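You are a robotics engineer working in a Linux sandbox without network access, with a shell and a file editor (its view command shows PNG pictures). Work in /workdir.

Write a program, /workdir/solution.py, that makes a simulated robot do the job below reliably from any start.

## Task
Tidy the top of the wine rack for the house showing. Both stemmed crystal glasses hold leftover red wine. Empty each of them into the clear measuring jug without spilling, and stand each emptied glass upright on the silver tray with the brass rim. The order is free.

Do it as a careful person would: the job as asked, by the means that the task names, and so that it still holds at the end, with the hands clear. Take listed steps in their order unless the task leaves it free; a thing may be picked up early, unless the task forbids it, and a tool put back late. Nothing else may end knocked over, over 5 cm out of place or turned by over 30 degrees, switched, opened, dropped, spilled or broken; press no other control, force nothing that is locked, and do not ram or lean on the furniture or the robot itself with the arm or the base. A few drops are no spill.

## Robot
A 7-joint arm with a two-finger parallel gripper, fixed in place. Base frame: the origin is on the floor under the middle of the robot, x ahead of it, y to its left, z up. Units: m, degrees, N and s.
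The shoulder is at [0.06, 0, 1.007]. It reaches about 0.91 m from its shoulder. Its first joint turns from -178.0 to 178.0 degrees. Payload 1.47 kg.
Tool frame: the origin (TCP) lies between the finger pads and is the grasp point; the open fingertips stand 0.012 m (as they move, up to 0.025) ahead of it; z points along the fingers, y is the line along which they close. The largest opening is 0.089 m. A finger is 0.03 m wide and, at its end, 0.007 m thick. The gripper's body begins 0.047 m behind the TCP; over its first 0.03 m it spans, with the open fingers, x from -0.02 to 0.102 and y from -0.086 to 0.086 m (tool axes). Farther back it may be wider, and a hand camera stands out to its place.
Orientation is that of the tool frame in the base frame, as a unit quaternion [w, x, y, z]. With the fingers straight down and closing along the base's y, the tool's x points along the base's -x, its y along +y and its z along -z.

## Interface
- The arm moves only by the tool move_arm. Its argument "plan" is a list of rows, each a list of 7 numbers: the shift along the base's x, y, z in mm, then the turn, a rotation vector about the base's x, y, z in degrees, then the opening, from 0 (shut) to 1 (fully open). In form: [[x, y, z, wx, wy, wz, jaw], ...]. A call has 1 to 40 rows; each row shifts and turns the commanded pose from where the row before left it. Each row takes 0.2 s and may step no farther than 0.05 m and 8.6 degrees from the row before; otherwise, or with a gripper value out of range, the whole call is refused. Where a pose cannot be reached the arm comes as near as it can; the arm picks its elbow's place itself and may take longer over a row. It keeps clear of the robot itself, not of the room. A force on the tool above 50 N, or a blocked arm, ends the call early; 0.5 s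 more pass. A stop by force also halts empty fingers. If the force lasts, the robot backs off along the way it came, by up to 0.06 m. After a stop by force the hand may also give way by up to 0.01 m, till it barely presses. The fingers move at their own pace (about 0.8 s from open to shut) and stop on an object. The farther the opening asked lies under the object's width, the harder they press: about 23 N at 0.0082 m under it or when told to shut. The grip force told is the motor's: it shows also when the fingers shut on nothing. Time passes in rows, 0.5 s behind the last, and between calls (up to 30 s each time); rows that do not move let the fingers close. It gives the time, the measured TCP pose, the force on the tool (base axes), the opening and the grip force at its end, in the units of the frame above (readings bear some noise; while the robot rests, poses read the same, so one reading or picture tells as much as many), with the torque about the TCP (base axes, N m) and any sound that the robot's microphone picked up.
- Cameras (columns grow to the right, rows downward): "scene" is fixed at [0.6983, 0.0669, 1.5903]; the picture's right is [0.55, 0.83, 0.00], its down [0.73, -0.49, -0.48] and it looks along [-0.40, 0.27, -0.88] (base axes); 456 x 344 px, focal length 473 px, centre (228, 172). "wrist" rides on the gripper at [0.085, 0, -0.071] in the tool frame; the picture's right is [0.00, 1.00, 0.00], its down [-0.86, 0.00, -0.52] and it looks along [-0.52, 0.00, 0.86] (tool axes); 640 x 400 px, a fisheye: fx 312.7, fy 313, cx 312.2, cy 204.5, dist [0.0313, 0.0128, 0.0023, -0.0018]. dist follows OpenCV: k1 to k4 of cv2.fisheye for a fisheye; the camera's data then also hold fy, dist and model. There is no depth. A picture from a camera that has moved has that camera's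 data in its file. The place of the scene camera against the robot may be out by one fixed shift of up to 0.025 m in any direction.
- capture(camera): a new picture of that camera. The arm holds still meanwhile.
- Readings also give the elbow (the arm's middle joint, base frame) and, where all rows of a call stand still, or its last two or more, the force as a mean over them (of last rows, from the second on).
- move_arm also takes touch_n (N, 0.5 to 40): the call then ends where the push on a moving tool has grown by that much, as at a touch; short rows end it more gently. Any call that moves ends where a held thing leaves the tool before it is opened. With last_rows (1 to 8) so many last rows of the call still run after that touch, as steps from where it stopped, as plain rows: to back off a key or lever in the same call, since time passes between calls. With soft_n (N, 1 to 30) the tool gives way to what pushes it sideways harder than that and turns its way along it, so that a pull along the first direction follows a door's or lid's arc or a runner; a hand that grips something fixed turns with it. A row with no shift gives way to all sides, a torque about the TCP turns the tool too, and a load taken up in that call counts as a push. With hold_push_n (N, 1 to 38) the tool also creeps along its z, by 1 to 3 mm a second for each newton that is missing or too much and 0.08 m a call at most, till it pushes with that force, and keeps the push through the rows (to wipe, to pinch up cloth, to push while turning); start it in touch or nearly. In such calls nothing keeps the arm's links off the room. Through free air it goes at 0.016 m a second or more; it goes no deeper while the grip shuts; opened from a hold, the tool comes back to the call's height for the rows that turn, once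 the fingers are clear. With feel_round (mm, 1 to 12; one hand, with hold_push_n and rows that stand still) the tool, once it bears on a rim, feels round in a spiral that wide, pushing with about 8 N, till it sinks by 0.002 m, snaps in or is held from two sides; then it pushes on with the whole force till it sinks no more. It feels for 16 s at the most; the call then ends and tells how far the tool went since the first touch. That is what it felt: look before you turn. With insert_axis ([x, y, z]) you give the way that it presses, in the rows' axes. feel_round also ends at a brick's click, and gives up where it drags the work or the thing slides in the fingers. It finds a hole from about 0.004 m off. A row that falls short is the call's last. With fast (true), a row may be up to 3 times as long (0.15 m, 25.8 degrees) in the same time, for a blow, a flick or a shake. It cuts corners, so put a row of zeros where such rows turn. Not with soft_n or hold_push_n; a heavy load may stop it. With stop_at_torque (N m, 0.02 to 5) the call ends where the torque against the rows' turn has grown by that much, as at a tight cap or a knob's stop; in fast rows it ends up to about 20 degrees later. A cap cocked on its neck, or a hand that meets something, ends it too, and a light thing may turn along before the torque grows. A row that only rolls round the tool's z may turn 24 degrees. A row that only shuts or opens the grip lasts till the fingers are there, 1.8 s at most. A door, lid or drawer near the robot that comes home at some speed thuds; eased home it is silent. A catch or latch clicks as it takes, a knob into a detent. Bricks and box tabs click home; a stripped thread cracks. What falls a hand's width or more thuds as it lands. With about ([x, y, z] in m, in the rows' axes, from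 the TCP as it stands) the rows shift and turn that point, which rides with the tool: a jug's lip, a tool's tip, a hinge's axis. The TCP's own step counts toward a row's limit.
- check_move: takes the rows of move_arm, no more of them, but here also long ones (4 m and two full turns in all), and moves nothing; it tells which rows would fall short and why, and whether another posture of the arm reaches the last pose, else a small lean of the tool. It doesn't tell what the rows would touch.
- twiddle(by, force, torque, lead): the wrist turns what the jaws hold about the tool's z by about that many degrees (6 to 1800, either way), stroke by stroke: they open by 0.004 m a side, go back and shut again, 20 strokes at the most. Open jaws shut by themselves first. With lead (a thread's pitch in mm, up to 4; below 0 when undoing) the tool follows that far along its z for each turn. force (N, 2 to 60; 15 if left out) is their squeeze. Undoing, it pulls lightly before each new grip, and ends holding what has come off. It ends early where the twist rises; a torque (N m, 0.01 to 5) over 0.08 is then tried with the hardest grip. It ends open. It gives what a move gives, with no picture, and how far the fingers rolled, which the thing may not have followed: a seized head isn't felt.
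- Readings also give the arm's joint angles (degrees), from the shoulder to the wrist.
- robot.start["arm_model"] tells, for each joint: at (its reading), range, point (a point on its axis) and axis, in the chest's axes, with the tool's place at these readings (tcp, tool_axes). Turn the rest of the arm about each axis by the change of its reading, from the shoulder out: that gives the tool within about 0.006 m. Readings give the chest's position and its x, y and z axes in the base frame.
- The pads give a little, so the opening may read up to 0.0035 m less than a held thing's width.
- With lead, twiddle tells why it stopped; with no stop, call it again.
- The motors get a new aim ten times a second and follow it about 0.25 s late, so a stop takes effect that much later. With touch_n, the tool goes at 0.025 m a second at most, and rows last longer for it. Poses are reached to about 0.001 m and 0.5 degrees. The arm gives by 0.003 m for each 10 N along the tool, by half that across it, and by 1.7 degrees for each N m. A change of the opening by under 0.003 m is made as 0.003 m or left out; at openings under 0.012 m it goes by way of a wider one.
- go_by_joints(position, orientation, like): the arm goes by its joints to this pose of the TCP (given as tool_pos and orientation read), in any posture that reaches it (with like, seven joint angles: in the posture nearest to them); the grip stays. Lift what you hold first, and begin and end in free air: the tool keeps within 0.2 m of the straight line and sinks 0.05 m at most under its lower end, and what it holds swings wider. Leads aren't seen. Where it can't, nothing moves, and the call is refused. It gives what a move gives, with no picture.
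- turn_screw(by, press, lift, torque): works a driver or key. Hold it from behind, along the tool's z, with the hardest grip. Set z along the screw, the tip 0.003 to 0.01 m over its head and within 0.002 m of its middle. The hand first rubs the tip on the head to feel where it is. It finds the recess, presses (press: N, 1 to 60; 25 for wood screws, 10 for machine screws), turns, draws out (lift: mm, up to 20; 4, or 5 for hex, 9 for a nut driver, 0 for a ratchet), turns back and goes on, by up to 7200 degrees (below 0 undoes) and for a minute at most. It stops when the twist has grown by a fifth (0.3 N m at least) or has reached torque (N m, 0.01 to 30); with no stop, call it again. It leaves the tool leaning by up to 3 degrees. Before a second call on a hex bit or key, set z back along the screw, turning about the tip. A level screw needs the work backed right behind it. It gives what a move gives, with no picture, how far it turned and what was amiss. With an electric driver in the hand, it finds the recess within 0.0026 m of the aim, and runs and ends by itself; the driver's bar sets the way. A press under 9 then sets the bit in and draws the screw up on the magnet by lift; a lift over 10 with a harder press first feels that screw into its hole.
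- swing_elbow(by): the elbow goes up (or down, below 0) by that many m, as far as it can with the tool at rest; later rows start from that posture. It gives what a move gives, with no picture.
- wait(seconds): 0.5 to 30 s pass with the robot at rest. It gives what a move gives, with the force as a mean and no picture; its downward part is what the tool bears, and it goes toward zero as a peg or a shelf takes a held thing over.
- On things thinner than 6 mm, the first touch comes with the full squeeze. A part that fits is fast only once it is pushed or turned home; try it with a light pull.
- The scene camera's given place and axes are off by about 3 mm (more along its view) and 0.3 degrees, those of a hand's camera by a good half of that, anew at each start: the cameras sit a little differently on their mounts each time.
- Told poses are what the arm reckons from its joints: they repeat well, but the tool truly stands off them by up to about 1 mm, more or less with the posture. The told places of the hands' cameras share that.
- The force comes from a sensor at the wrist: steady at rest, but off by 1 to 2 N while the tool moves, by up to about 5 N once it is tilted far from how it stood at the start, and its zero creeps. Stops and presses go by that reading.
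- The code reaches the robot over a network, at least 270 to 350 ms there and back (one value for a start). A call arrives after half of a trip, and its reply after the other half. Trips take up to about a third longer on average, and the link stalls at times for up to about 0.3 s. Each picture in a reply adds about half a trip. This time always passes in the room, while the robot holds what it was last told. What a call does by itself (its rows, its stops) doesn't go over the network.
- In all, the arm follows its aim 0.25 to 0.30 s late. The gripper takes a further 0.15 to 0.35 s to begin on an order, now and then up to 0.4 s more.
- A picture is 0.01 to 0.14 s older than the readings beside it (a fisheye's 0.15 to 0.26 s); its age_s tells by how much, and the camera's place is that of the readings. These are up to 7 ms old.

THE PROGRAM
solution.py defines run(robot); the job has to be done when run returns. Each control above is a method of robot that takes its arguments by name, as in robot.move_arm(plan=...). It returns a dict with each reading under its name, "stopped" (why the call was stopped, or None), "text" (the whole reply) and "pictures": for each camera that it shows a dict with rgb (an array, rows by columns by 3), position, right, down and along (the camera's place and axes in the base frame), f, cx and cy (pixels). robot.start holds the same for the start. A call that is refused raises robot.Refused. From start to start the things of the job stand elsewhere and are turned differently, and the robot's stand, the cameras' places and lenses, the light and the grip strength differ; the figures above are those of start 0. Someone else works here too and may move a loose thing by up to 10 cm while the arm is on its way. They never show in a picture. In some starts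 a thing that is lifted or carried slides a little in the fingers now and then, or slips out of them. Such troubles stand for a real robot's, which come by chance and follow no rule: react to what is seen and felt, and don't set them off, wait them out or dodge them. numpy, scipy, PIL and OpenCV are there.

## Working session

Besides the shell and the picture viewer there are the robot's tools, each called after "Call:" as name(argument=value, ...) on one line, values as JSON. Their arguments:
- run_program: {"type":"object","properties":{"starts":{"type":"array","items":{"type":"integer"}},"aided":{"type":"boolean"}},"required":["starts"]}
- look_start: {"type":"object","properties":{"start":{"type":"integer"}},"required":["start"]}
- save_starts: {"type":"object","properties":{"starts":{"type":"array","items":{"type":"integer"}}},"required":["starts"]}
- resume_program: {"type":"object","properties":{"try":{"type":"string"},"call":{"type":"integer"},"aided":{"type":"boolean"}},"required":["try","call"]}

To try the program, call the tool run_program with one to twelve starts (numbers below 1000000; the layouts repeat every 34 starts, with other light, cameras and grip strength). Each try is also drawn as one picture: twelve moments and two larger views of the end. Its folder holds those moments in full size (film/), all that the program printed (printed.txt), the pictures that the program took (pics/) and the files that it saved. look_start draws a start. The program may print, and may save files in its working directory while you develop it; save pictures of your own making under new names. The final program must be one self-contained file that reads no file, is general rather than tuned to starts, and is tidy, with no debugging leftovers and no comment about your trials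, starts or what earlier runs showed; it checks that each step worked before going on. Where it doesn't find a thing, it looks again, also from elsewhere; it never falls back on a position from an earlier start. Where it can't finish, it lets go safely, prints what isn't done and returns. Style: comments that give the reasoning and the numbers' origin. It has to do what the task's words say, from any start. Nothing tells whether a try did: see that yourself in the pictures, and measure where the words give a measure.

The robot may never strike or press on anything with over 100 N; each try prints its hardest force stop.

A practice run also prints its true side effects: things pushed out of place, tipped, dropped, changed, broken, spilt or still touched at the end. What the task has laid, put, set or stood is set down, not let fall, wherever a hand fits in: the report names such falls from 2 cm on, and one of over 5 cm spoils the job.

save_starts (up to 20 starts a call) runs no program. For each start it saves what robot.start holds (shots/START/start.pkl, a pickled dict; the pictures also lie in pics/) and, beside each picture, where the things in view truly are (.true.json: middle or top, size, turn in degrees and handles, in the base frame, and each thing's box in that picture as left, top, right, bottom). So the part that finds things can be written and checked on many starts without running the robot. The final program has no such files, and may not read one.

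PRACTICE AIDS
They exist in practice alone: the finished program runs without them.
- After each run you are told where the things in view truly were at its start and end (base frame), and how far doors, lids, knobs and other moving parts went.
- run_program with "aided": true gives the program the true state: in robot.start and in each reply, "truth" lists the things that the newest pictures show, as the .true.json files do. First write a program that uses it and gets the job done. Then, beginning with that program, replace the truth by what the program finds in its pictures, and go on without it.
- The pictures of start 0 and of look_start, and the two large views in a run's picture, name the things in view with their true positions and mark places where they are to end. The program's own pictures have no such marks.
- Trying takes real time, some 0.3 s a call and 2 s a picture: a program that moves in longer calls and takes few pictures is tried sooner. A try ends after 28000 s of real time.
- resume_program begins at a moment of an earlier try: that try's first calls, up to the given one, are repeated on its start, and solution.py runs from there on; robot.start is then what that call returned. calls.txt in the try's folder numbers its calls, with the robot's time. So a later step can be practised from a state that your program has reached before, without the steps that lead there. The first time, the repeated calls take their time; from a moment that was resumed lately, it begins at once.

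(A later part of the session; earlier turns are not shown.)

View /workdir/v/a.png

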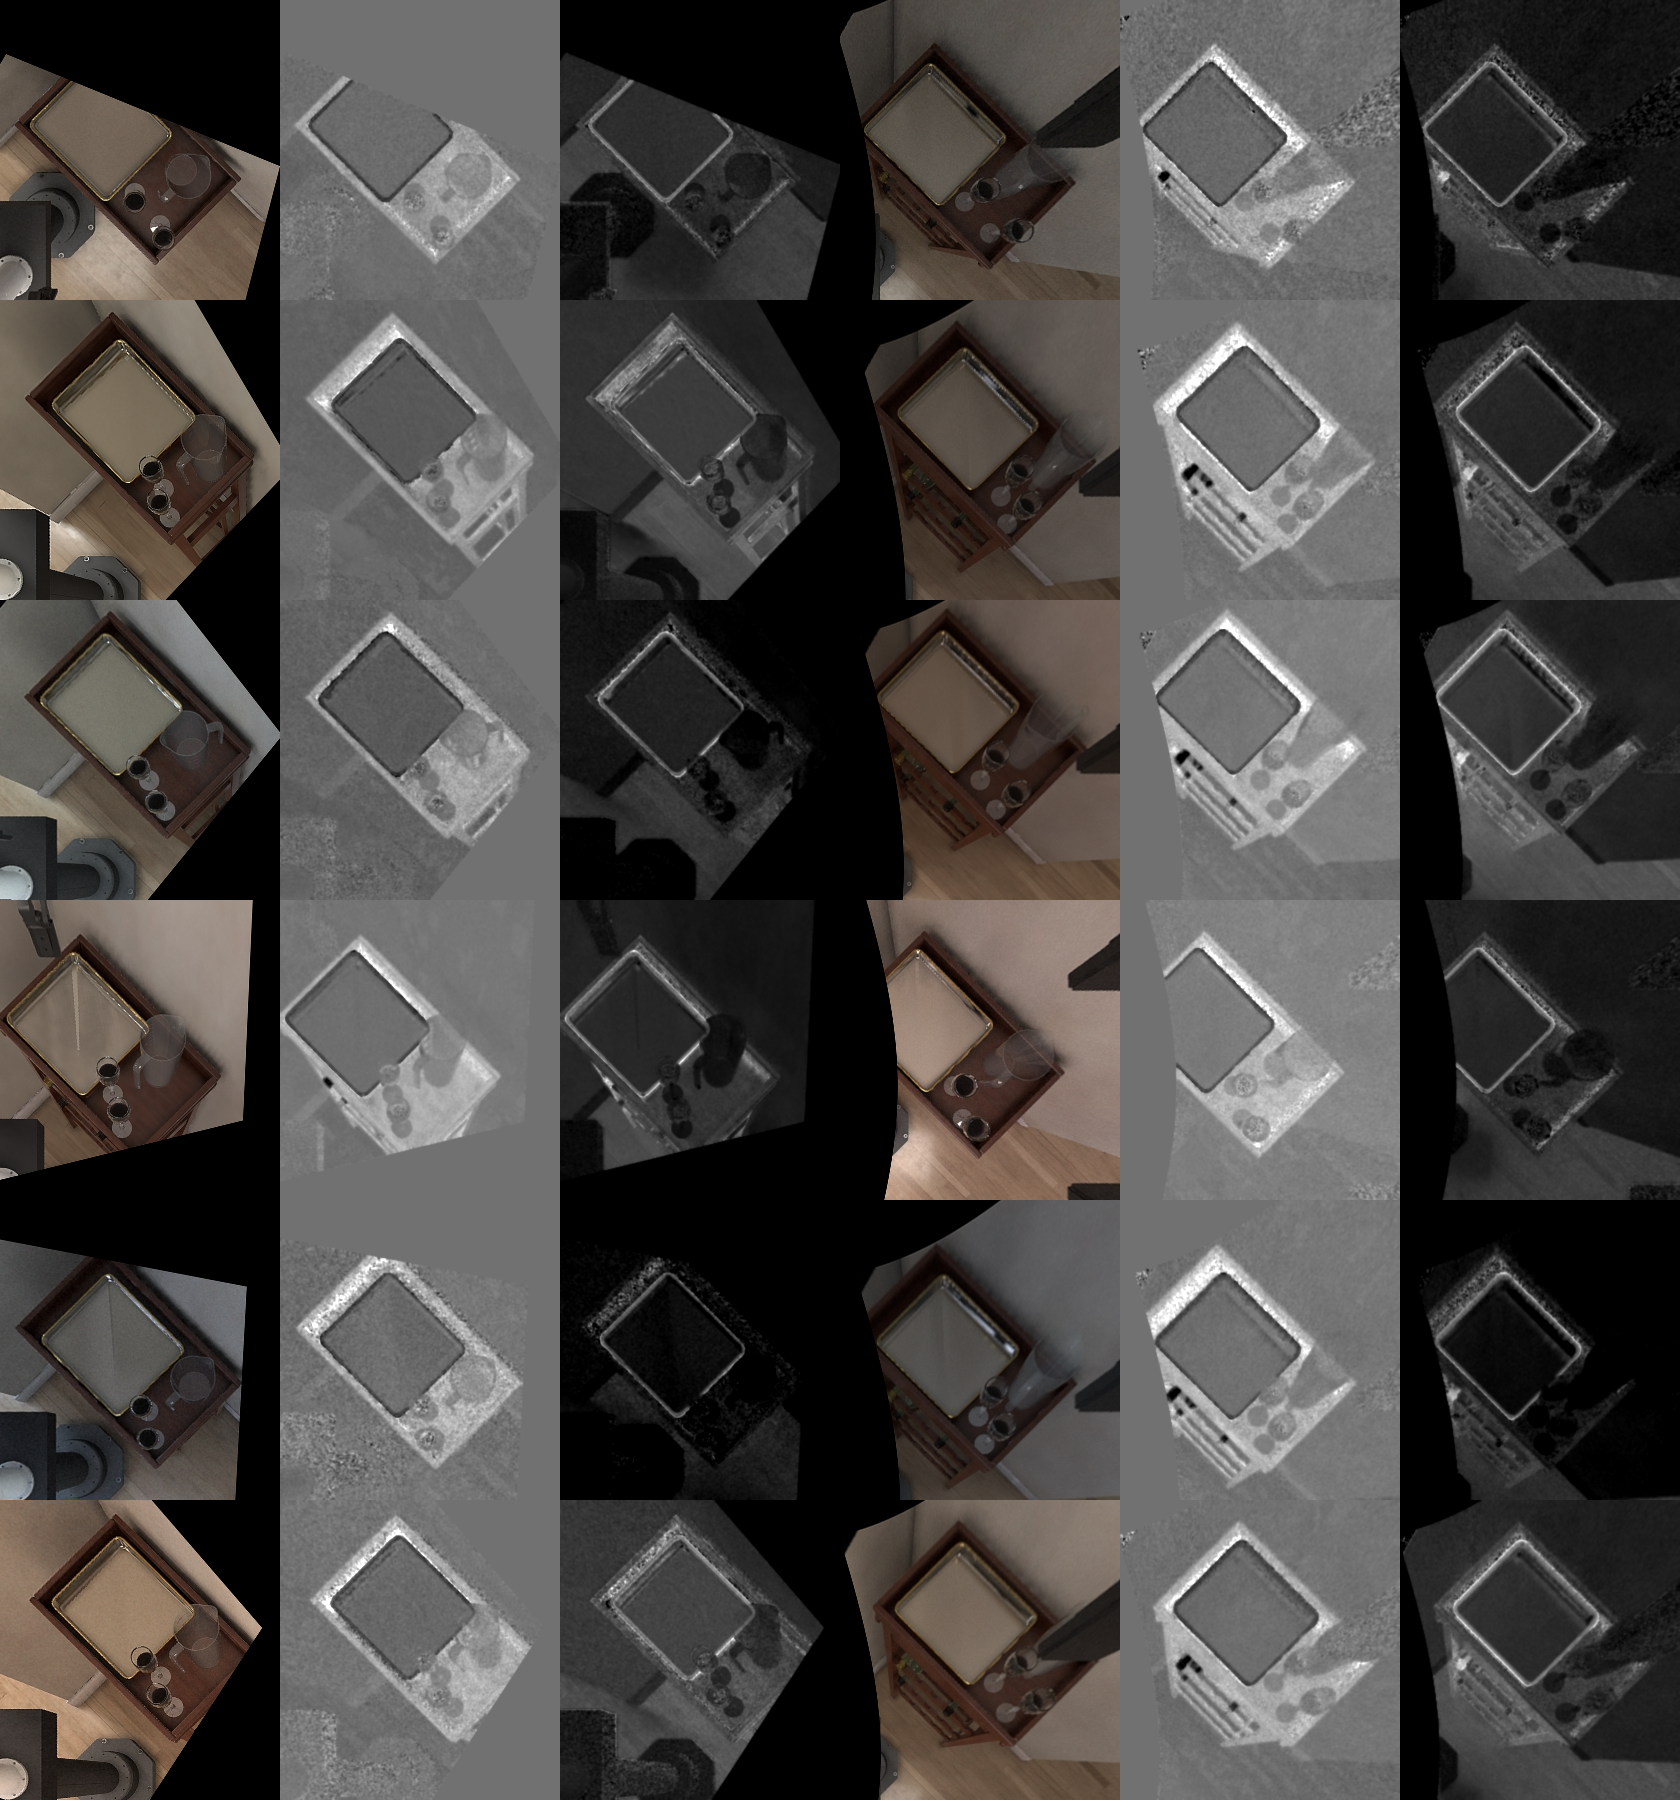

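```bash
cd /workdir; df -h . | tail -1; mkdir -p src; cat > src/a_base.py <<'E'
import cv2
import numpy as np
from scipy.spatial.transform import Rotation

UP = np.array([0.0, 0.0, 1.0])

RACK_SIZE = (0.595, 0.362)
RAIL_Z = 0.766
TOP_Z = 0.735
TRAY_SIZE = (0.320, 0.280)
TRAY_RIM_Z = 0.764
TRAY_Z = 0.740
GLASS_H = 0.138
GLASS_PROFILE = [(0.0, 0.0305), (0.043, 0.008), (0.071, 0.012), (0.083, 0.022), (0.097, 0.028), (0.113, 0.031), (0.138, 0.028)]
BOWL_R, RIM_R, FOOT_R = 0.031, 0.028, 0.0305
GRIP_H = 0.112
JUG_RIM_Z, JUG_R, JUG_BASE_R = 0.880, 0.060, 0.046
SPOUT_R, HANDLE_R, HANDLE_Z = 0.073, 0.100, 0.868


def level(heading):
    a = np.radians(heading)
    return np.array([np.cos(a), np.sin(a), 0.0])


def at(xy, z):
    return np.array([xy[0], xy[1], z])


def turn(axis, degrees):
    return Rotation.from_rotvec(np.asarray(axis) * degrees, degrees=True).as_matrix()


def tool_axes(heading, pitch):
    p = np.radians(pitch)
    z = level(heading) * np.cos(p) - UP * np.sin(p)
    x = level(heading) * np.sin(p) + UP * np.cos(p)
    return np.column_stack([x, np.cross(z, x), z])


def ring(radius, n):
    a = np.linspace(0, 2 * np.pi, n, endpoint=False)
    return radius * np.column_stack([np.cos(a), np.sin(a), np.zeros(n)])


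class Rect:
    def __init__(self, centre, heading, size):
        self.centre, self.size = at(centre, 0.0), size
        if level(heading - 90) @ self.centre < 0:
            heading += 180
        self.heading = heading % 360
        self.along, self.back = level(heading), level(heading - 90)

    def point(self, along, back, z=0.0):
        return self.centre + along * self.along + back * self.back + z * UP

    def local(self, points):
        d = points - self.centre
        return d @ self.along, d @ self.back

    def margin(self, points):
        a, b = self.local(points)
        return np.minimum(self.size[0] / 2 - np.abs(a), self.size[1] / 2 - np.abs(b))
E
cat > src/b_view.py <<'E'
class View:
    def __init__(self, picture):
        self.pic = picture
        self.eye = np.array(picture["position"], float)
        self.axes = np.array([picture["right"], picture["down"], picture["along"]], float)
        rgb = picture["rgb"].astype(np.float32)
        self.seen = np.ones(rgb.shape[:2], np.float32)
        soft = np.log(cv2.GaussianBlur(rgb, (0, 0), 1.0) + 4)
        red = soft[..., 0] + soft[..., 2] - 2 * soft[..., 1]
        yellow = soft[..., 1] - soft[..., 2]
        self.red = red - np.median(red)
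        self.yellow = yellow - np.median(yellow)
        self.light = np.log(cv2.GaussianBlur(rgb.mean(axis=2), (0, 0), 0.7) + 4)

    def project(self, points):
        c = self.pic
        x, y, z = np.moveaxis((points - self.eye) @ self.axes.T, -1, 0)
        if c.get("model") == "fisheye":
            r = np.hypot(x, y) + 1e-9
            t = np.minimum(np.arctan2(r, z), 1.4)
            s = t * np.polyval([*c["dist"][::-1], 1.0], t * t) / r
        else:
            s = 1 / np.maximum(z, 1e-3)
        return c["cx"] + c["f"] * x * s, c["cy"] + c.get("fy", c["f"]) * y * s

    def sample(self, images, points):
        u, v = (a.astype(np.float32) for a in self.project(points))
        seen = cv2.remap(self.seen, u, v, cv2.INTER_LINEAR) > 0.99
        return [cv2.remap(i, u, v, cv2.INTER_LINEAR, borderMode=cv2.BORDER_REPLICATE) for i in images], seen


class Grid:
    def __init__(self, centre, half, step):
        self.step, n = step, int(half / step)
        self.x, self.y = np.meshgrid(*[c + step * np.arange(-n, n + 1) for c in centre[:2]])

    def plane(self, z):
        return np.dstack([self.x, self.y, np.full_like(self.x, z)])

    def peak(self, score):
        i = np.unravel_index(np.argmax(score), score.shape)
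        return np.array([self.x[i], self.y[i]]), float(score[i])


def outline(size, grow):
    a, b = size[0] / 2, size[1] / 2
    s, t = np.arange(-a + 0.025, a - 0.02, 0.006), np.arange(-b + 0.025, b - 0.02, 0.006)
    return np.vstack([np.column_stack([s, np.full_like(s, k * (b + grow))]) for k in (1, -1)]
                     + [np.column_stack([np.full_like(t, k * (a + grow)), t]) for k in (1, -1)])


def fit_rect(views, size, z, bands, guess=None):
    def search(grid, headings):
        maps = {}
        for name in {band[0] for band in bands}:
            shots = [v.sample([getattr(v, name)], grid.plane(z)) for v in views]
            total = sum(np.clip(image[0], -0.25, 0.25) * seen for image, seen in shots)
            count = sum(seen.astype(np.float32) for _, seen in shots)
            maps[name] = (total / np.maximum(count, 1)).astype(np.float32)
        n = int(np.hypot(*size) / 2 / grid.step) + 8
        results = []
        for heading in headings:
            score = 0
            for name, image in maps.items():
                kernel = np.zeros((2 * n + 1, 2 * n + 1), np.float32)
                for _, grow, weight in (band for band in bands if band[0] == name):
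                    cells = np.rint(outline(size, grow) @ turn(UP, heading)[:2, :2].T / grid.step).astype(int) + n
                    np.add.at(kernel, (cells[:, 1], cells[:, 0]), weight / len(cells))
                score = score + cv2.filter2D(image, -1, kernel, borderType=cv2.BORDER_CONSTANT)
            results.append((*grid.peak(score), heading))
        return max(results, key=lambda r: r[1])

    if guess is None:
        centre, _, heading = search(Grid((0.3, 0.0), 1.0, 0.005), np.arange(0, 180, 3))
    else:
        centre, _, heading = search(Grid(guess.centre, 0.45, 0.004), guess.heading + np.arange(-15, 16, 3))
    centre, score, heading = search(Grid(centre, 0.4, 0.002), heading + np.arange(-2, 2.1, 0.5))
    return Rect(centre, heading, size), score


def find_rack(views, guess=None):
    return fit_rect(views, RACK_SIZE, RAIL_Z, [("red", -0.009, 0.5), ("red", -0.003, 0.5), ("red", 0.003, -0.5), ("red", 0.009, -0.5)], guess)


def find_tray(views, guess=None):
    return fit_rect(views, TRAY_SIZE, TRAY_RIM_Z, [("red", 0.008, 0.5), ("red", 0.0, -0.5), ("yellow", 0.0, 1.0), ("yellow", -0.01, -0.5), ("yellow", 0.01, -0.5)], guess)
E
cat src/a_base.py src/b_view.py > dev.py; cat > t4.py <<'E'
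from dev import *
import pickle,json,time
U=level(135);V=level(45)
for s in range(40):
    d=pickle.load(open(f'shots/{s}/start.pkl','rb'))
    T=json.load(open(f'shots/{s}/pics/000_scene.true.json'))['things']
    tt=[t for t in T if 'tray' in t['name']][0]
    t0=time.time(); o=''
    for cams in (['wrist'],['scene']):
        vs=[View(d['pictures'][c]) for c in cams]
        r,rs=find_rack(vs); t,ts=find_tray(vs,r)
        e=(t.centre-at(tt['top'],0))*1000
        o+=' | rack %.3f %.3f %.1f s%.2f tray err %3.0f %3.0f %4.1f s%.2f'%(r.centre@U,r.centre@V,r.heading,rs,e[0],e[1],(t.heading-tt['yaw']+90)%180-90,ts)
    print(s,o,'%.1fs'%(time.time()-t0))
E
python3 t4.py
```

```text
/dev/vda        252G  1.5G   80G   2% /
0  | rack 0.020 0.614 135.0 s0.11 tray err   1 -15  0.0 s0.13 | rack 0.014 0.601 135.0 s0.15 tray err   2 -14  0.0 s0.09 1.8s
1  | rack -0.023 0.561 134.5 s0.11 tray err -14   4  0.0 s0.15 | rack -0.026 0.585 135.5 s0.11 tray err  13   3  0.0 s0.15 1.7s
2  | rack -0.091 0.656 45.5 s0.07 tray err  26 -13 -90.0 s0.16 | rack 0.035 0.571 135.0 s0.14 tray err  -5  25  0.0 s0.10 1.9s
3  | rack -0.021 0.658 135.0 s0.10 tray err   7  -1  0.0 s0.16 | rack 0.002 0.663 134.5 s0.10 tray err -22  33  0.0 s0.10 1.9s
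4  | rack -0.076 0.595 134.5 s0.10 tray err   3 -11  0.0 s0.16 | rack -0.076 0.628 134.5 s0.11 tray err   8  24  0.0 s0.13 1.8s
5  | rack -0.075 0.566 134.5 s0.09 tray err  12   2  0.0 s0.16 | rack -0.083 0.553 135.0 s0.12 tray err  -3   1  0.5 s0.10 1.9s
6  | rack -0.026 0.568 135.0 s0.10 tray err  -9   1  0.0 s0.14 | rack -0.044 0.567 135.0 s0.10 tray err   5  -8  0.5 s0.10 1.8s
7  | rack 0.023 0.641 135.0 s0.10 tray err   1 -14 -0.5 s0.17 | rack 0.011 0.665 135.0 s0.13 tray err   6   6 -0.5 s0.12 1.7s
8  | rack -0.076 0.613 135.0 s0.11 tray err   0   9  0.5 s0.15 | rack -0.066 0.629 135.0 s0.15 tray err   3  27  0.0 s0.12 2.0s
9  | rack -0.025 0.629 135.5 s0.09 tray err  -1 -14  0.5 s0.17 | rack -0.013 0.680 135.0 s0.12 tray err  -2  35  0.5 s0.13 2.1s
10  | rack -0.023 0.613 135.0 s0.12 tray err -14  -2  0.0 s0.14 | rack -0.004 0.607 135.0 s0.13 tray err -24  -4  0.0 s0.13 2.2s
11  | rack 0.020 0.595 134.0 s0.10 tray err  -3 -16  0.0 s0.14 | rack 0.033 0.603 135.0 s0.14 tray err -19 -15  0.0 s0.11 2.2s
12  | rack -0.028 0.566 135.0 s0.12 tray err   4  11  0.0 s0.14 | rack -0.043 0.569 135.5 s0.11 tray err  13 -21 -0.5 s0.14 2.2s
13  | rack -0.023 0.564 135.0 s0.13 tray err  -0  14  0.0 s0.16 | rack -0.027 0.585 135.0 s0.14 tray err  16  29  0.0 s0.13 2.3s
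14  | rack 0.023 0.568 135.0 s0.10 tray err  13   1  0.0 s0.17 | rack 0.028 0.549 134.5 s0.08 tray err -12   5  0.0 s0.12 2.2s
15  | rack -0.073 0.613 135.0 s0.11 tray err -12  -2  0.0 s0.14 | rack -0.055 0.610 135.5 s0.12 tray err -21  30  0.0 s0.10 2.2s
16  | rack -0.022 0.562 135.0 s0.13 tray err   1  13  0.0 s0.15 | rack -0.014 0.556 134.5 s0.08 tray err -13  18  0.0 s0.10 1.7s
17  | rack 0.021 0.608 135.0 s0.11 tray err  -9  -9 -0.5 s0.16 | rack 0.037 0.603 135.0 s0.13 tray err -20  17  0.0 s0.09 1.6s
18  | rack 0.021 0.615 134.5 s0.10 tray err  -6  -2 -0.5 s0.13 | rack 0.011 0.602 135.0 s0.11 tray err  -4  -4  0.0 s0.10 1.6s
19  | rack -0.028 0.544 134.5 s0.11 tray err   4  17  0.5 s0.15 | rack -0.037 0.578 135.0 s0.14 tray err   2   3  0.0 s0.15 1.9s
20  | rack 0.023 0.610 135.0 s0.11 tray err  -8  -5 -0.5 s0.16 | rack 0.041 0.631 134.5 s0.12 tray err -20  24 -0.5 s0.11 2.1s
21  | rack -0.025 0.640 135.0 s0.10 tray err -11   1  0.0 s0.14 | rack -0.006 0.654 135.0 s0.12 tray err -24  -6  0.0 s0.12 1.9s
22  | rack -0.025 0.664 135.0 s0.08 tray err -17  -1  0.0 s0.14 | rack -0.006 0.668 135.0 s0.12 tray err -11  29  0.5 s0.12 2.0s
23  | rack -0.024 0.615 135.0 s0.10 tray err -11  -0 -0.5 s0.15 | rack -0.037 0.620 135.0 s0.13 tray err  26  -2  0.0 s0.14 1.9s
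24  | rack 0.025 0.566 134.5 s0.08 tray err  11   3  0.0 s0.16 | rack 0.016 0.578 135.0 s0.13 tray err  12  15  0.5 s0.07 1.8s
25  | rack -0.078 0.612 134.5 s0.11 tray err   2 -14  0.0 s0.13 | rack -0.095 0.623 135.5 s0.12 tray err  30  -7  0.5 s0.10 1.8s
26  | rack 0.023 0.670 134.5 s0.09 tray err  12   2  0.0 s0.15 | rack 0.012 0.670 135.0 s0.14 tray err  20  -2  0.0 s0.09 2.1s
27  | rack 0.023 0.614 135.0 s0.10 tray err   0 -13  0.0 s0.15 | rack 0.016 0.603 135.0 s0.08 tray err  -5   3  0.0 s0.14 2.4s
28  | rack -0.076 0.617 135.0 s0.11 tray err   2  10  0.5 s0.14 | rack -0.095 0.601 135.0 s0.11 tray err   0  -8  0.0 s0.11 2.4s
29  | rack -0.023 0.649 135.0 s0.11 tray err  -9   0 -0.5 s0.14 | rack -0.030 0.674 135.0 s0.09 tray err   8  16  0.0 s0.11 2.4s
30  | rack -0.065 0.269 135.0 s0.07 tray err  -2 -12  0.0 s0.15 | rack -0.044 0.614 135.0 s0.13 tray err  -5 -15  0.0 s0.11 2.3s
31  | rack -0.025 0.598 134.5 s0.10 tray err -12   4  0.0 s0.16 | rack -0.047 0.629 134.5 s0.12 tray err  12  -5  0.0 s0.14 2.0s
32  | rack -0.023 0.614 135.0 s0.13 tray err   2  13  0.5 s0.15 | rack -0.002 0.620 135.0 s0.12 tray err -14  38  0.0 s0.11 2.4s
33  | rack -0.021 0.598 134.5 s0.10 tray err  -4 -11  0.0 s0.16 | rack -0.034 0.631 135.0 s0.13 tray err  16  19  0.0 s0.12 2.3s
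34  | rack 0.026 0.610 134.5 s0.11 tray err  -2  11  0.0 s0.13 | rack 0.025 0.636 135.0 s0.12 tray err  11  30  0.0 s0.12 2.3s
35  | rack -0.025 0.566 135.5 s0.11 tray err   1  12  0.0 s0.14 | rack -0.031 0.550 134.0 s0.11 tray err  -6  -1 -0.5 s0.11 2.2s
36  | rack 0.025 0.566 134.5 s0.12 tray err   4  13  0.0 s0.14 | rack 0.045 0.564 135.0 s0.11 tray err -21  33 -0.5 s0.10 2.1s
37  | rack -0.025 0.664 135.0 s0.08 tray err -14  -3  0.0 s0.15 | rack -0.013 0.656 134.5 s0.12 tray err -20  18  0.0 s0.08 2.3s
38  | rack -0.079 0.607 134.0 s0.08 tray err  -1 -17  0.0 s0.14 | rack -0.081 0.629 134.5 s0.14 tray err  12  20 -0.5 s0.11 2.0s
39  | rack -0.076 0.557 134.5 s0.11 tray err  -9  -3 -0.5 s0.13 | rack -0.068 0.544 134.5 s0.10 tray err  -4  -8  0.0 s0.11 2.1s
```

```bash
cd /workdir; cat > t5.py <<'E'
from dev import *
import pickle,json
from scipy.optimize import minimize
D=[]
for s in range(0,40):
    d=pickle.load(open(f'shots/{s}/start.pkl','rb'))
    T=json.load(open(f'shots/{s}/pics/000_scene.true.json'))['things']
    tt=[t for t in T if 'tray' in t['name']][0]
    D.append((View(d['pictures']['wrist']),Rect(tt['top'],tt['yaw'],None)))
def sc(p):
    tot=0
    for v,r in D:
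        o=outline(p[:2]/1000,0); P=r.centre+o[:,:1]*r.along+o[:,1:]*r.back+UP*p[2]/1000
        (y,),seen=v.sample([v.yellow],P[None]); tot+=(y*seen).mean()
    return -tot/len(D)
r=minimize(sc,[336,296,764],method='Nelder-Mead',options=dict(initial_simplex=np.array([336,296,764])+np.r_[np.zeros((1,3)),np.eye(3)*4]));print(r.x,r.fun)
E
python3 t5.py
```

```text
[335.78743642 301.77643948 763.40565819] -0.2628902792930603
```

```bash
cd /workdir; sed -i 's/^TRAY_SIZE = .*/TRAY_SIZE = (0.336, 0.302)/; s/^TRAY_RIM_Z = .*/TRAY_RIM_Z = 0.7635/' src/a_base.py
cat > src/d_arm.py <<'E'
FULL_OPENING = 0.089


class Trouble(Exception):
    """A step did not work out."""


class Arm:
    def __init__(self, robot):
        self.robot, self.jaw = robot, 1.0
        self.note(robot.start)
        model, chest = robot.start["arm_model"], np.array(robot.start["chest position"])
        self.zero = np.array(model["at"], float)
        self.points = np.array(model["point"]) + chest
        self.axes = np.array(model["axis"]) / np.linalg.norm(model["axis"], axis=1, keepdims=True)
        self.home = np.array(model["tcp"]) + chest, np.array(model["tool_axes"]).T

    def note(self, reply):
        self.last = reply
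        self.pos = np.array(reply["tool_pos"], float)
        self.rot = Rotation.from_quat(np.roll(reply["orientation"], -1)).as_matrix()
        self.width = reply["width"]
        return reply

    def azimuth(self, point):
        d = point[:2] - self.points[0, :2]
        return np.degrees(np.arctan2(d[1], d[0]))

    def forward(self, joints):
        turns = Rotation.from_rotvec(self.axes * (joints - self.zero)[:, None], degrees=True).as_matrix()
        rot, shift, points, axes = np.eye(3), np.zeros(3), [], []
        for point, axis, r in zip(self.points, self.axes, turns):
            points.append(rot @ point + shift)
            axes.append(rot @ axis)
            shift = shift + rot @ (point - r @ point)
            rot = rot @ r
        return rot @ self.home[0] + shift, rot @ self.home[1], np.array(points), np.array(axes)

    def posture(self, pos, rot):
        joints = np.array([self.azimuth(pos) - 15, 15, 0, 110, 55, 65, -110.0])
        free = [0, 1, 3, 4, 5, 6]
        for _ in range(25):
            p, r, points, axes = self.forward(joints)
            error = np.r_[pos - p, Rotation.from_matrix(rot @ r.T).as_rotvec()]
            if np.linalg.norm(error) < 1e-3:
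                return joints
            jac = np.vstack([np.cross(axes, p - points).T, axes.T])[:, free]
            step = np.degrees(np.linalg.solve(jac.T @ jac + 1e-4 * np.eye(6), jac.T @ error))
            joints[free] += step * min(1, 20 / np.abs(step).max())
        return None

    def strain(self, pos, rot):
        joints = self.posture(pos, rot)
        if joints is None:
            return np.inf
        easy = {3: (65, 135, 30), 5: (45, 105, 30), 6: (-145, 145, 25)}
        over = max(max(low - joints[i], joints[i] - high, 0) / slack for i, (low, high, slack) in easy.items())
        return over if over < 1 else np.inf

    def rows(self, poses):
        rows, pos, rot = [], self.pos, self.rot
        for p, r in poses:
            w = Rotation.from_matrix(r @ rot.T).as_rotvec(degrees=True)
            rows.append([*map(float, (p - pos) * 1000), *map(float, w), self.jaw])
            pos, rot = p, r
        return rows

    def follow(self, poses, **options):
        for i in range(0, len(poses), 40):
            part = poses[i:i + 40]
            reply = self.note(self.robot.move_arm(plan=self.rows(part), **options))
            self.log(reply)
            if reply["stopped"]:
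                return reply["stopped"]
            miss = np.linalg.norm(self.pos - part[-1][0])
            if miss > 0.006:
                return f"the hand ended {miss * 1000:.0f} mm short"
        return None

    def log(self, o):
        print('   t%.1f' % o['t'], o['stopped'], o['tool_pos'], o['joint angles'], o['ft_force'], o['wrist_torque'], o['width'], o['grasp_force'],
              [(k, o[k]) for k in o if k not in self.robot.start and k not in ('truth', 'pictures') and 'allow' not in k])

    def go(self, *stops, speed=0.15):
        poses, start = [], (self.pos, self.rot)
        for stop in stops:
            poses += line(start, stop, speed)
            start = stop
        why = self.follow(poses)
        if why:
            raise Trouble(f"a move was cut short: {why}")

    def jump(self, pos, rot):
        joints = self.posture(pos, rot)
        quat = np.roll(Rotation.from_matrix(rot).as_quat(), 1)
        self.log(self.note(self.robot.go_by_joints(position=pos.tolist(), orientation=quat.tolist(), like=joints.tolist())))

    def grip(self, opening):
        self.jaw = float(np.clip(opening / FULL_OPENING, 0, 1))
        self.log(self.note(self.robot.move_arm(plan=[[0, 0, 0, 0, 0, 0, self.jaw]] * 3)))


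def line(start, stop, speed):
    shift = stop[0] - start[0]
    w = Rotation.from_matrix(stop[1] @ start[1].T).as_rotvec(degrees=True)
    n = int(max(np.linalg.norm(shift) / (0.2 * speed), np.linalg.norm(w) / 8) * np.pi / 2) + 2
    share = (1 - np.cos(np.pi * np.arange(1, n + 1) / n)) / 2
    return [(start[0] + s * shift, turn(w, s) @ start[1]) for s in share]
E
cat > src/e_plan.py <<'E'
def hand_balls(opening):
    half = opening / 2
    balls = []
    for side in (1, -1):
        balls += [(x, side * (half + 0.005), z, 0.007) for x in (-0.009, 0.009) for z in (0.012, -0.002, -0.016)]
        balls += [(0, side * (half + 0.014), -0.030, 0.018), (0, side * (half + 0.022), -0.048, 0.020),
                  (0, side * (half + 0.022), -0.068, 0.021), (0, side * 0.045, -0.090, 0.028),
                  (0, side * 0.020, -0.100, 0.042), (0, side * 0.020, -0.130, 0.042), (0, side * 0.015, -0.068, 0.022)]
    balls += [(0.085, 0, -0.073, 0.027), (0.075, 0, -0.100, 0.020)]
    balls += [(0, 0, z, 0.052) for z in (-0.17, -0.21, -0.25)]
    return np.array(balls)


class Hold:
    """Where a glass sits in the hand: its foot's middle and its axis, in tool axes."""

    def __init__(self, foot, axis):
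        self.foot, self.axis = foot, axis

    @classmethod
    def at_pitch(cls, pitch):
        axis = tool_axes(0, pitch).T @ UP
        return cls(-GRIP_H * axis, axis)

    def balls(self):
        frame = Rotation.align_vectors([self.axis], [UP])[0].as_matrix()
        points = np.vstack([ring(r, 12) + h * UP for h, r in GLASS_PROFILE]) @ frame.T + self.foot
        return np.vstack([hand_balls(2 * BOWL_R), np.column_stack([points, np.full(len(points), 0.001)])])

    def upright(self, heading):
        """The tool's axes that stand the glass upright with the fingers along this heading."""
        ahead = UP - self.axis[2] * self.axis
        ahead /= np.linalg.norm(ahead)
        in_tool = np.column_stack([ahead, np.cross(self.axis, ahead), self.axis])
        return turn(UP, heading) @ in_tool.T

    def lip(self, rot):
        """The rim's lowest point as an offset from the TCP, and the level way that the wine leaves."""
        axis = rot @ self.axis
        way = at(axis, 0) / np.linalg.norm(axis[:2])
        down = axis[2] * way - (axis @ way) * UP
        return rot @ self.foot + GLASS_H * axis + RIM_R * down, way


class Glass:
    def __init__(self, xy, base_z, full):
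        self.xy, self.base_z, self.full = np.array(xy[:2], float), base_z, full


class World:
    def __init__(self):
        self.rack = self.tray = self.jug = None
        self.handles, self.glasses = [], []

    def posts(self, without=None):
        posts = [(*g.xy, BOWL_R, g.base_z + GLASS_H) for g in self.glasses if g is not without]
        posts.append((*self.jug, JUG_R + 0.002, JUG_RIM_Z))
        for heading in self.handles:
            way = level(heading)[:2]
            posts += [(*(self.jug + r * way), 0.013, HANDLE_Z) for r in (0.070, HANDLE_R - 0.011)]
            posts.append((*(self.jug - (SPOUT_R - 0.025) * way), 0.025, JUG_RIM_Z))
        return np.array(posts)

    def clearance(self, balls, poses, without=None):
        centres = np.vstack([balls[:, :3] @ rot.T + pos for pos, rot in poses])
        radii = np.tile(balls[:, 3], len(poses))
        posts = self.posts(without)
        out = np.linalg.norm(centres[:, None, :2] - posts[:, :2], axis=2) - posts[:, 2]
        over = centres[:, 2:] - posts[:, 3]
        gap = np.hypot(np.maximum(out, 0), np.maximum(over, 0)) + np.minimum(np.maximum(out, over), 0)
        wall = RACK_SIZE[1] / 2 - self.rack.local(centres)[1]
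        return float((np.minimum(gap.min(axis=1), wall) - radii).min())


PITCHES = (25, 35)
CARRY_Z = JUG_RIM_Z + 0.025
POUR_GAP = 0.018
LAST_TILT = 118


def column(pos, rot):
    return [(pos + dz * UP, rot) for dz in (0, 0.02, 0.04, 0.06, 0.09)]


def plan_grasp(arm, world, glass):
    pos, options = at(glass.xy, glass.base_z + GRIP_H), []
    for pitch in PITCHES:
        for heading in arm.azimuth(pos) + np.arange(15, 125, 5):
            rot = tool_axes(heading, pitch)
            gap = world.clearance(hand_balls(FULL_OPENING), column(pos, rot), without=glass)
            if gap > 0.004:
                cost = max(0, 0.025 - gap) / 0.008 + (pitch - PITCHES[0]) / 15
                cost += max(arm.strain(pos, rot), arm.strain(pos + 0.17 * UP, rot))
                options.append((cost + abs(heading - arm.azimuth(pos) - 70) / 300, heading, pitch, gap))
    best = min(options, default=(np.inf,))
    return best if np.isfinite(best[0]) else None


def pour_path(world, hold, heading):
    upright, balls = hold.upright(heading), hold.balls()
    steps = []
    for roll in np.arange(12, 181, 3.0):
        rot = upright @ turn(UP, roll)
        tilt = np.degrees(np.arccos((rot @ hold.axis)[2]))
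        offset, way = hold.lip(rot)
        pos = at(world.jug, JUG_RIM_Z + 0.025) - 0.012 * way - offset
        while world.clearance(balls, [(pos, rot)]) < POUR_GAP:
            pos = pos + 0.003 * UP
            if (pos + offset)[2] > CARRY_Z + GLASS_H:
                return None
        steps.append((tilt, pos, rot, (pos + offset)[2] - JUG_RIM_Z))
        if tilt >= LAST_TILT:
            return steps
    return None


def plan_pour(arm, world, hold):
    options = []
    for heading in arm.azimuth(world.jug) + np.arange(30, 111, 10):
        steps = pour_path(world, hold, heading)
        if steps:
            drop = max(height for tilt, _, _, height in steps if tilt > 45)
            strain = max(arm.strain(pos, rot) for _, pos, rot, _ in steps[::len(steps) // 3])
            options.append((strain + drop / 0.04 + abs(heading - arm.azimuth(world.jug) - 70) / 300, heading, steps, drop))
    best = min(options, key=lambda o: o[0], default=(np.inf,))
    return best if np.isfinite(best[0]) else None


def plan_place(arm, world, hold):
    options, balls = [], hold.balls()
    for along in (-0.06, 0.0, 0.06):
        for back in (-0.055, 0.0, 0.055):
            spot = world.tray.point(along, back, TRAY_Z)
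            for heading in arm.azimuth(spot) + np.arange(25, 106, 10):
                rot = hold.upright(heading)
                pos = spot - rot @ hold.foot
                gap = min(world.clearance(b, column(pos, rot)) for b in (balls, hand_balls(FULL_OPENING)))
                if gap > 0.012:
                    cost = max(0, 0.04 - gap) / 0.01 - np.linalg.norm(spot[:2] - world.jug) * 2
                    options.append((cost + abs(heading - arm.azimuth(spot) - 65) / 300, spot, heading, pos, rot, gap))
    best = (np.inf,)
    for cost, spot, heading, pos, rot, gap in sorted(options, key=lambda o: o[0]):
        if cost < best[0]:
            cost += max(arm.strain(pos, rot), arm.strain(pos + 0.17 * UP, rot))
            best = min(best, (cost, spot, heading, gap), key=lambda o: o[0])
    return best if np.isfinite(best[0]) else None
E
cat > src/f_aided.py <<'E'
import pickle


class Job:
    def __init__(self, robot):
        self.robot, self.arm, self.world = robot, Arm(robot), World()
        self.meta = []
        self.truth = robot.start['truth']

    def look(self, tag, camera="wrist"):
        o = self.robot.capture(camera=camera)
        self.truth = o['truth']
        print('LOOK', tag, [(t['name'][:3], t.get('centre', t.get('top')), t.get('tilt')) for t in self.truth if 'screw' not in t['name']])
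        self.meta.append(dict(tag=tag, camera=camera, pic=o['pictures'][camera], truth=o['truth'], pos=self.arm.pos, rot=self.arm.rot, width=self.arm.width, rack=(self.world.rack.centre, self.world.rack.heading)))
        return View(o['pictures'][camera])

    def save(self):
        for m in self.meta:
            m['pic'] = dict(m['pic'], rgb=cv2.imencode('.png', m['pic']['rgb'])[1])
        pickle.dump(self.meta, open('meta.pkl', 'wb'))

    def true_jug(self):
        for t in self.truth:
            if 'jug' in t['name']:
                self.world.jug = np.array(t['centre'][:2]) - 0.0125 * level(t['yaw'])[:2]
                self.world.handles = [t['yaw']]

    def true_glasses(self):
        return [np.array(t['centre']) for t in self.truth if 'glass' in t['name']]

    def over(self, eye, heading):
        rot = tool_axes(heading, 60)
        return eye - rot @ np.array([0.085, 0, -0.071]), rot

    def survey(self):
        arm, world = self.arm, self.world
        eye = world.rack.point(-0.06, -0.02, 1.20)
        arm.jump(*self.over(eye, world.rack.heading - 80))
        a = self.look('A')
        world.tray, s1 = find_tray([a], world.tray)
        world.rack, s2 = find_rack([a], world.tray)
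        print('rack', world.rack.centre @ level(135), world.rack.centre @ level(45), world.rack.heading, s2, 'tray', world.tray.centre, world.tray.heading, s1)
        self.look('S', 'scene')
        arm.go(self.over(world.rack.point(-0.22, -0.05, 1.12), world.rack.heading - 55))
        self.look('B')
        self.true_jug()
        world.glasses = [Glass(c, TOP_Z, world.tray.margin(c) < 0) for c in self.true_glasses()]

    def one(self):
        arm, world = self.arm, self.world
        plans = [(plan_grasp(arm, world, g), g) for g in world.glasses if g.full]
        print('grasps', [p for p, g in plans])
        (_, heading, pitch, gap), glass = min([p for p in plans if p[0]], key=lambda p: p[0][0])
        for _ in range(3):
            rot = tool_axes(heading, pitch)
            hover = at(glass.xy, TOP_Z + GRIP_H + 0.075) - 0.035 * level(heading)
            arm.go((at(hover, max(1.0, hover[2])), rot), (hover, rot))
            self.look('hover')
            c = min(self.true_glasses(), key=lambda c: np.linalg.norm(c[:2] - glass.xy))
            moved = np.linalg.norm(c[:2] - glass.xy)
            self.true_jug()
            world.glasses = [Glass(c, TOP_Z, world.tray.margin(c) < 0) for c in self.true_glasses()]
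            glass = min(world.glasses, key=lambda g: np.linalg.norm(c[:2] - g.xy))
            if moved < 0.005:
                break
            print('MOVED', moved)
            _, heading, pitch, gap = plan_grasp(arm, world, glass)
        pos = at(glass.xy, TOP_Z + GRIP_H)
        arm.go((pos + 0.05 * UP, rot), (pos, rot), speed=0.08)
        self.look('around')
        arm.grip(0.052)
        self.look('gripped')
        hold = Hold.at_pitch(pitch)
        world.glasses.remove(glass)
        arm.go((pos + 0.01 * UP, rot), speed=0.05)
        self.look('raised')
        z = CARRY_Z + GRIP_H
        arm.go((at(pos, z), rot), speed=0.1)
        self.look('lifted')
        self.true_jug()
        _, heading, steps, drop = plan_pour(arm, world, hold)
        print('pour', heading, drop, [(round(s[0]), round(s[3], 3)) for s in steps[::4]])
        rot = hold.upright(heading)
        arm.go((at(world.jug, z) - 0.13 * level(heading), rot), speed=0.12)
        self.look('prepour')
        self.look('prepourS', 'scene')
        jug = world.jug
        self.true_jug()
        if np.linalg.norm(jug - world.jug) > 0.003:
            print('JUG MOVED')
            _, heading, steps, drop = plan_pour(arm, world, hold)
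            rot = hold.upright(heading)
        poses = [(p, r) for _, p, r, _ in steps]
        first = sum(s[0] < 30 for s in steps)
        arm.go((at(poses[0][0], z), rot), speed=0.12)
        print(arm.follow(line((arm.pos, arm.rot), poses[0], 0.1) + poses[1:first]))
        self.look('tilt30')
        mid = sum(s[0] < 75 for s in steps)
        print(arm.follow(poses[first:mid]))
        self.look('tilt75')
        self.look('tilt75S', 'scene')
        print(arm.follow(poses[mid:] + poses[-1:] * 8))
        self.look('poured')
        self.look('pouredS', 'scene')
        print(arm.follow(poses[::-2] + line(poses[0], (at(poses[0][0], z), rot), 0.1)))
        self.look('emptied')
        _, spot, heading, gap = plan_place(arm, world, hold)
        print('place', world.tray.local(spot), heading, gap)
        rot = hold.upright(heading)
        pos = spot - rot @ hold.foot
        arm.go((at(pos, z), rot))
        self.look('overtray')
        arm.go((pos + 0.035 * UP, rot))
        self.look('lowtray')
        n = 20
        print(arm.follow([(pos + (0.035 - 0.045 * k / n) * UP, rot) for k in range(1, n + 1)], touch_n=3))
        self.look('down')
        arm.grip(FULL_OPENING)
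        self.look('released')
        arm.go((arm.pos + 0.075 * UP, rot), speed=0.08)
        self.look('left')
        arm.go((at(arm.pos, 1.03), rot))


def run(robot):
    job = Job(robot)
    views = [View(p) for p in robot.start["pictures"].values()]
    job.world.tray, s = max((find_tray([v]) for v in views), key=lambda r: r[1])
    job.world.rack, s = max((find_rack([v], job.world.tray) for v in views), key=lambda r: r[1])
    try:
        for _ in range(2):
            job.survey()
            job.one()
        job.survey()
    except Trouble as e:
        print('TROUBLE', e)
    finally:
        job.save()
E
cat > mk.sh <<'E'
#!/bin/sh
cd /workdir; : > solution.py; first=1
for f in "$@"; do [ $first = 1 ] || printf '\n\n' >> solution.py; first=0; cat src/$f*.py >> solution.py; done
cp solution.py dev.py; python3 -c "import dev"
E
chmod +x mk.sh; ./mk.sh a_ b_ d_ e_ f_
cat > t6.py <<'E'
from dev import *
import pickle,json,time
class R: pass
for s in range(0,32):
    r=R(); r.start=pickle.load(open(f'shots/{s}/start.pkl','rb'))
    T=json.load(open(f'shots/{s}/pics/000_scene.true.json'))['things']; r.start['truth']=T
    job=Job(r); w=job.world; arm=job.arm
    views = [View(p) for p in r.start["pictures"].values()]
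    w.tray, _ = find_tray(views[1:])
    w.rack, _ = find_rack(views, w.tray)
    job.true_jug(); w.glasses=[Glass(c,TOP_Z,True) for c in job.true_glasses()]
    t0=time.time(); o='%d rack %.3f %.3f'%(s,w.rack.centre@level(135),w.rack.centre@level(45))
    for k in range(2):
        plans = [(plan_grasp(arm, w, g), g) for g in w.glasses if g.full]
        (c, heading, pitch, gap), glass = min([p for p in plans if p[0]], key=lambda p: p[0][0])
        o+=' || G%d c%.1f h%.0f p%d gap%.0f'%(w.glasses.index(glass),c,heading,pitch,gap*1000)
        w.glasses.remove(glass); hold=Hold.at_pitch(pitch)
        p=plan_pour(arm,w,hold); o+=' | P c%.1f h%.0f drop%.0f'%(p[0],p[1],p[3]*1000) if p else ' | P NONE'
        p=plan_place(arm,w,hold); o+=' | T c%.1f (%.2f %.2f) h%.0f gap%.0f'%(p[0],*w.tray.local(p[1]),p[2],p[3]*1000)
        w.glasses.append(Glass(p[1],TRAY_Z,False))
    print(o,'%.1fs'%(time.time()-t0))
E
python3 t6.py
```

```text
0 rack 0.017 0.601 || G0 c0.1 h105 p25 gap49 | P c1.6 h87 drop61 | T c-0.6 (0.06 -0.00) h132 gap40 || G0 c0.2 h100 p25 gap24 | P c1.5 h107 drop61 | T c-0.5 (-0.06 -0.05) h121 gap53 1.8s
1 rack -0.025 0.568 || G0 c0.0 h94 p25 gap54 | P c1.6 h92 drop61 | T c-0.7 (0.06 0.00) h130 gap40 || G0 c1.4 h49 p25 gap23 | P c1.5 h102 drop61 | T c-0.4 (-0.06 -0.06) h118 gap58 1.9s
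2 rack 0.032 0.569 || G0 c0.2 h90 p25 gap41 | P c1.6 h90 drop61 | T c-0.6 (0.06 0.05) h126 gap43 || G0 c1.2 h46 p25 gap25 | P c1.5 h100 drop61 | T c-0.5 (-0.00 -0.06) h123 gap43 1.5s
3 rack -0.021 0.660 || G0 c0.0 h91 p25 gap41 | P c1.6 h89 drop61 | T c-0.7 (0.06 -0.06) h125 gap44 || G0 c1.1 h45 p25 gap26 | P c1.5 h99 drop61 | T c-0.5 (-0.06 -0.06) h113 gap57 1.6s
4 rack -0.077 0.624 || G0 c0.0 h84 p25 gap35 | P c1.5 h95 drop61 | T c-0.7 (0.06 -0.06) h119 gap40 || G0 c0.9 h44 p25 gap27 | P c1.5 h95 drop61 | T c-0.5 (-0.06 -0.05) h105 gap52 1.6s
5 rack -0.078 0.552 || G0 c0.0 h86 p25 gap37 | P c1.5 h92 drop61 | T c-0.7 (0.06 0.05) h118 gap44 || G0 c0.0 h92 p25 gap25 | P c1.5 h92 drop61 | T c-0.5 (0.00 -0.05) h122 gap44 1.4s
6 rack -0.027 0.567 || G0 c0.1 h86 p25 gap37 | P c1.5 h97 drop61 | T c-0.6 (0.06 0.05) h122 gap47 || G0 c0.9 h47 p25 gap25 | P c1.5 h97 drop61 | T c-0.5 (-0.00 -0.06) h128 gap40 1.5s
7 rack 0.021 0.664 || G0 c0.0 h96 p25 gap46 | P c1.6 h96 drop61 | T c-0.7 (0.06 -0.06) h132 gap40 || G0 c0.0 h108 p25 gap29 | P c1.5 h106 drop61 | T c-0.5 (-0.06 -0.05) h121 gap50 1.6s
8 rack -0.069 0.614 || G0 c0.0 h84 p25 gap35 | P c1.5 h94 drop61 | T c-0.7 (0.06 -0.06) h119 gap43 || G0 c0.9 h49 p25 gap24 | P c1.5 h94 drop61 | T c-0.5 (-0.06 -0.05) h105 gap52 1.5s
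9 rack -0.024 0.679 || G0 c0.0 h91 p25 gap41 | P c1.5 h102 drop61 | T c-0.7 (0.06 -0.06) h127 gap57 || G0 c0.0 h100 p25 gap28 | P c1.5 h102 drop61 | T c-0.5 (-0.06 -0.06) h116 gap58 1.6s
10 rack -0.004 0.612 || G0 c0.0 h93 p25 gap25 | P c1.5 h102 drop61 | T c-0.7 (0.06 -0.06) h127 gap44 || G0 c0.1 h101 p25 gap112 | P c1.5 h102 drop61 | T c-0.5 (-0.06 -0.05) h115 gap58 1.7s
11 rack 0.025 0.602 || G0 c0.0 h99 p25 gap48 | P c1.6 h92 drop61 | T c-0.7 (0.06 -0.06) h119 gap41 || G0 c1.3 h49 p25 gap23 | P c1.5 h102 drop61 | T c-0.5 (-0.06 -0.05) h116 gap58 1.8s
12 rack -0.028 0.567 || G0 c0.0 h91 p25 gap26 | P c1.6 h77 drop61 | T c-0.7 (0.06 0.05) h125 gap40 || G0 c0.1 h92 p25 gap26 | P c1.5 h97 drop61 | T c-0.6 (-0.00 -0.06) h122 gap44 1.8s
13 rack -0.025 0.565 || G0 c0.0 h89 p25 gap27 | P c1.5 h98 drop61 | T c-0.7 (0.06 0.05) h128 gap57 || G0 c0.1 h104 p25 gap39 | P c1.5 h98 drop61 | T c-0.6 (-0.00 -0.06) h125 gap42 1.4s
14 rack 0.028 0.549 || G0 c0.2 h98 p25 gap61 | P c1.6 h97 drop61 | T c-0.7 (0.06 -0.06) h148 gap44 || G0 c2.3 h61 p25 gap14 | P c1.5 h107 drop61 | T c-0.4 (-0.06 -0.05) h125 gap44 1.4s
15 rack -0.069 0.610 || G0 c0.0 h83 p25 gap34 | P c1.5 h94 drop61 | T c-0.7 (0.06 -0.06) h118 gap45 || G0 c0.8 h48 p25 gap24 | P c1.5 h94 drop61 | T c-0.5 (-0.06 -0.05) h104 gap51 1.9s
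16 rack -0.019 0.561 || G0 c0.0 h87 p25 gap70 | P c1.6 h89 drop61 | T c-0.7 (0.06 0.05) h129 gap52 || G0 c0.1 h105 p25 gap35 | P c1.5 h99 drop61 | T c-0.6 (-0.00 -0.06) h126 gap41 2.0s
17 rack 0.038 0.605 || G0 c0.0 h95 p25 gap61 | P c1.7 h85 drop67 | T c-0.7 (0.06 -0.00) h133 gap40 || G0 c0.1 h96 p25 gap27 | P c1.5 h105 drop61 | T c-0.5 (-0.06 -0.05) h123 gap67 1.8s
18 rack 0.020 0.607 || G0 c0.0 h96 p25 gap49 | P c1.6 h96 drop61 | T c-0.6 (0.06 -0.06) h111 gap53 || G0 c1.9 h54 p25 gap19 | P c1.5 h106 drop61 | T c-0.5 (-0.06 -0.05) h119 gap51 1.5s
19 rack -0.031 0.573 || G0 c0.1 h87 p25 gap37 | P c1.5 h98 drop61 | T c-0.6 (0.06 0.06) h123 gap46 || G0 c1.1 h48 p25 gap24 | P c1.5 h98 drop61 | T c-0.5 (0.00 -0.05) h129 gap40 1.8s
20 rack 0.022 0.614 || G0 c0.0 h98 p25 gap47 | P c1.6 h91 drop61 | T c-0.7 (0.06 -0.05) h118 gap44 || G0 c1.3 h48 p25 gap24 | P c1.5 h101 drop61 | T c-0.5 (-0.06 -0.05) h115 gap58 2.1s
21 rack -0.025 0.650 || G0 c0.0 h93 p25 gap46 | P c1.6 h93 drop61 | T c-0.7 (0.06 -0.06) h116 gap47 || G0 c1.4 h49 p25 gap23 | P c1.5 h103 drop61 | T c-0.5 (-0.06 -0.05) h114 gap58 1.7s
22 rack -0.024 0.668 || G0 c0.0 h93 p25 gap47 | P c1.6 h92 drop61 | T c-0.7 (0.06 -0.06) h116 gap48 || G0 c1.4 h49 p25 gap23 | P c1.5 h102 drop61 | T c-0.5 (-0.06 -0.05) h114 gap58 1.6s
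23 rack -0.028 0.619 || G0 c0.0 h89 p25 gap33 | P c1.6 h89 drop61 | T c-0.7 (0.06 -0.06) h115 gap49 || G0 c1.1 h45 p25 gap26 | P c1.5 h99 drop61 | T c-0.5 (-0.06 -0.05) h112 gap57 1.7s
24 rack 0.017 0.577 || G0 c0.1 h98 p25 gap60 | P c1.6 h93 drop61 | T c-0.7 (0.06 -0.06) h147 gap44 || G0 c0.1 h110 p25 gap39 | P c1.5 h103 drop61 | T c-0.5 (-0.06 0.00) h122 gap53 1.7s
25 rack -0.078 0.621 || G0 c0.0 h94 p25 gap26 | P c1.6 h88 drop61 | T c-0.7 (0.06 -0.05) h112 gap54 || G0 c1.1 h43 p25 gap28 | P c1.5 h98 drop61 | T c-0.5 (-0.06 -0.05) h109 gap56 2.0s
26 rack 0.018 0.668 || G0 c0.0 h87 p25 gap25 | P c1.6 h92 drop61 | T c-0.8 (0.06 -0.05) h133 gap43 || G0 c0.1 h88 p25 gap28 | P c1.5 h102 drop61 | T c-0.6 (-0.06 -0.06) h121 gap58 1.7s
27 rack 0.021 0.605 || G0 c0.0 h100 p25 gap81 | P c1.6 h96 drop61 | T c-0.6 (0.06 -0.06) h112 gap54 || G0 c1.9 h54 p25 gap19 | P c1.5 h106 drop61 | T c-0.5 (-0.06 -0.05) h120 gap53 1.4s
28 rack -0.077 0.609 || G0 c0.0 h88 p25 gap27 | P c1.6 h88 drop61 | T c-0.7 (0.06 -0.06) h112 gap54 || G0 c1.1 h48 p25 gap23 | P c1.5 h98 drop61 | T c-0.5 (-0.06 -0.05) h109 gap55 1.6s
29 rack -0.025 0.669 || G0 c0.0 h91 p25 gap78 | P c1.5 h101 drop61 | T c-0.8 (0.06 -0.06) h119 gap41 || G0 c0.1 h92 p25 gap27 | P c1.5 h101 drop61 | T c-0.6 (-0.06 -0.05) h117 gap58 1.8s
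30 rack -0.041 0.614 || G0 c0.0 h88 p25 gap36 | P c1.6 h88 drop61 | T c-0.7 (0.06 -0.05) h114 gap50 || G0 c1.1 h44 p25 gap27 | P c1.5 h98 drop61 | T c-0.5 (-0.06 -0.05) h111 gap56 2.5s
31 rack -0.023 0.624 || G0 c0.0 h88 p25 gap39 | P c1.6 h88 drop61 | T c-0.7 (0.06 -0.06) h113 gap52 || G0 c1.1 h48 p25 gap23 | P c1.5 h98 drop61 | T c-0.5 (-0.06 -0.05) h110 gap56 3.3s
```

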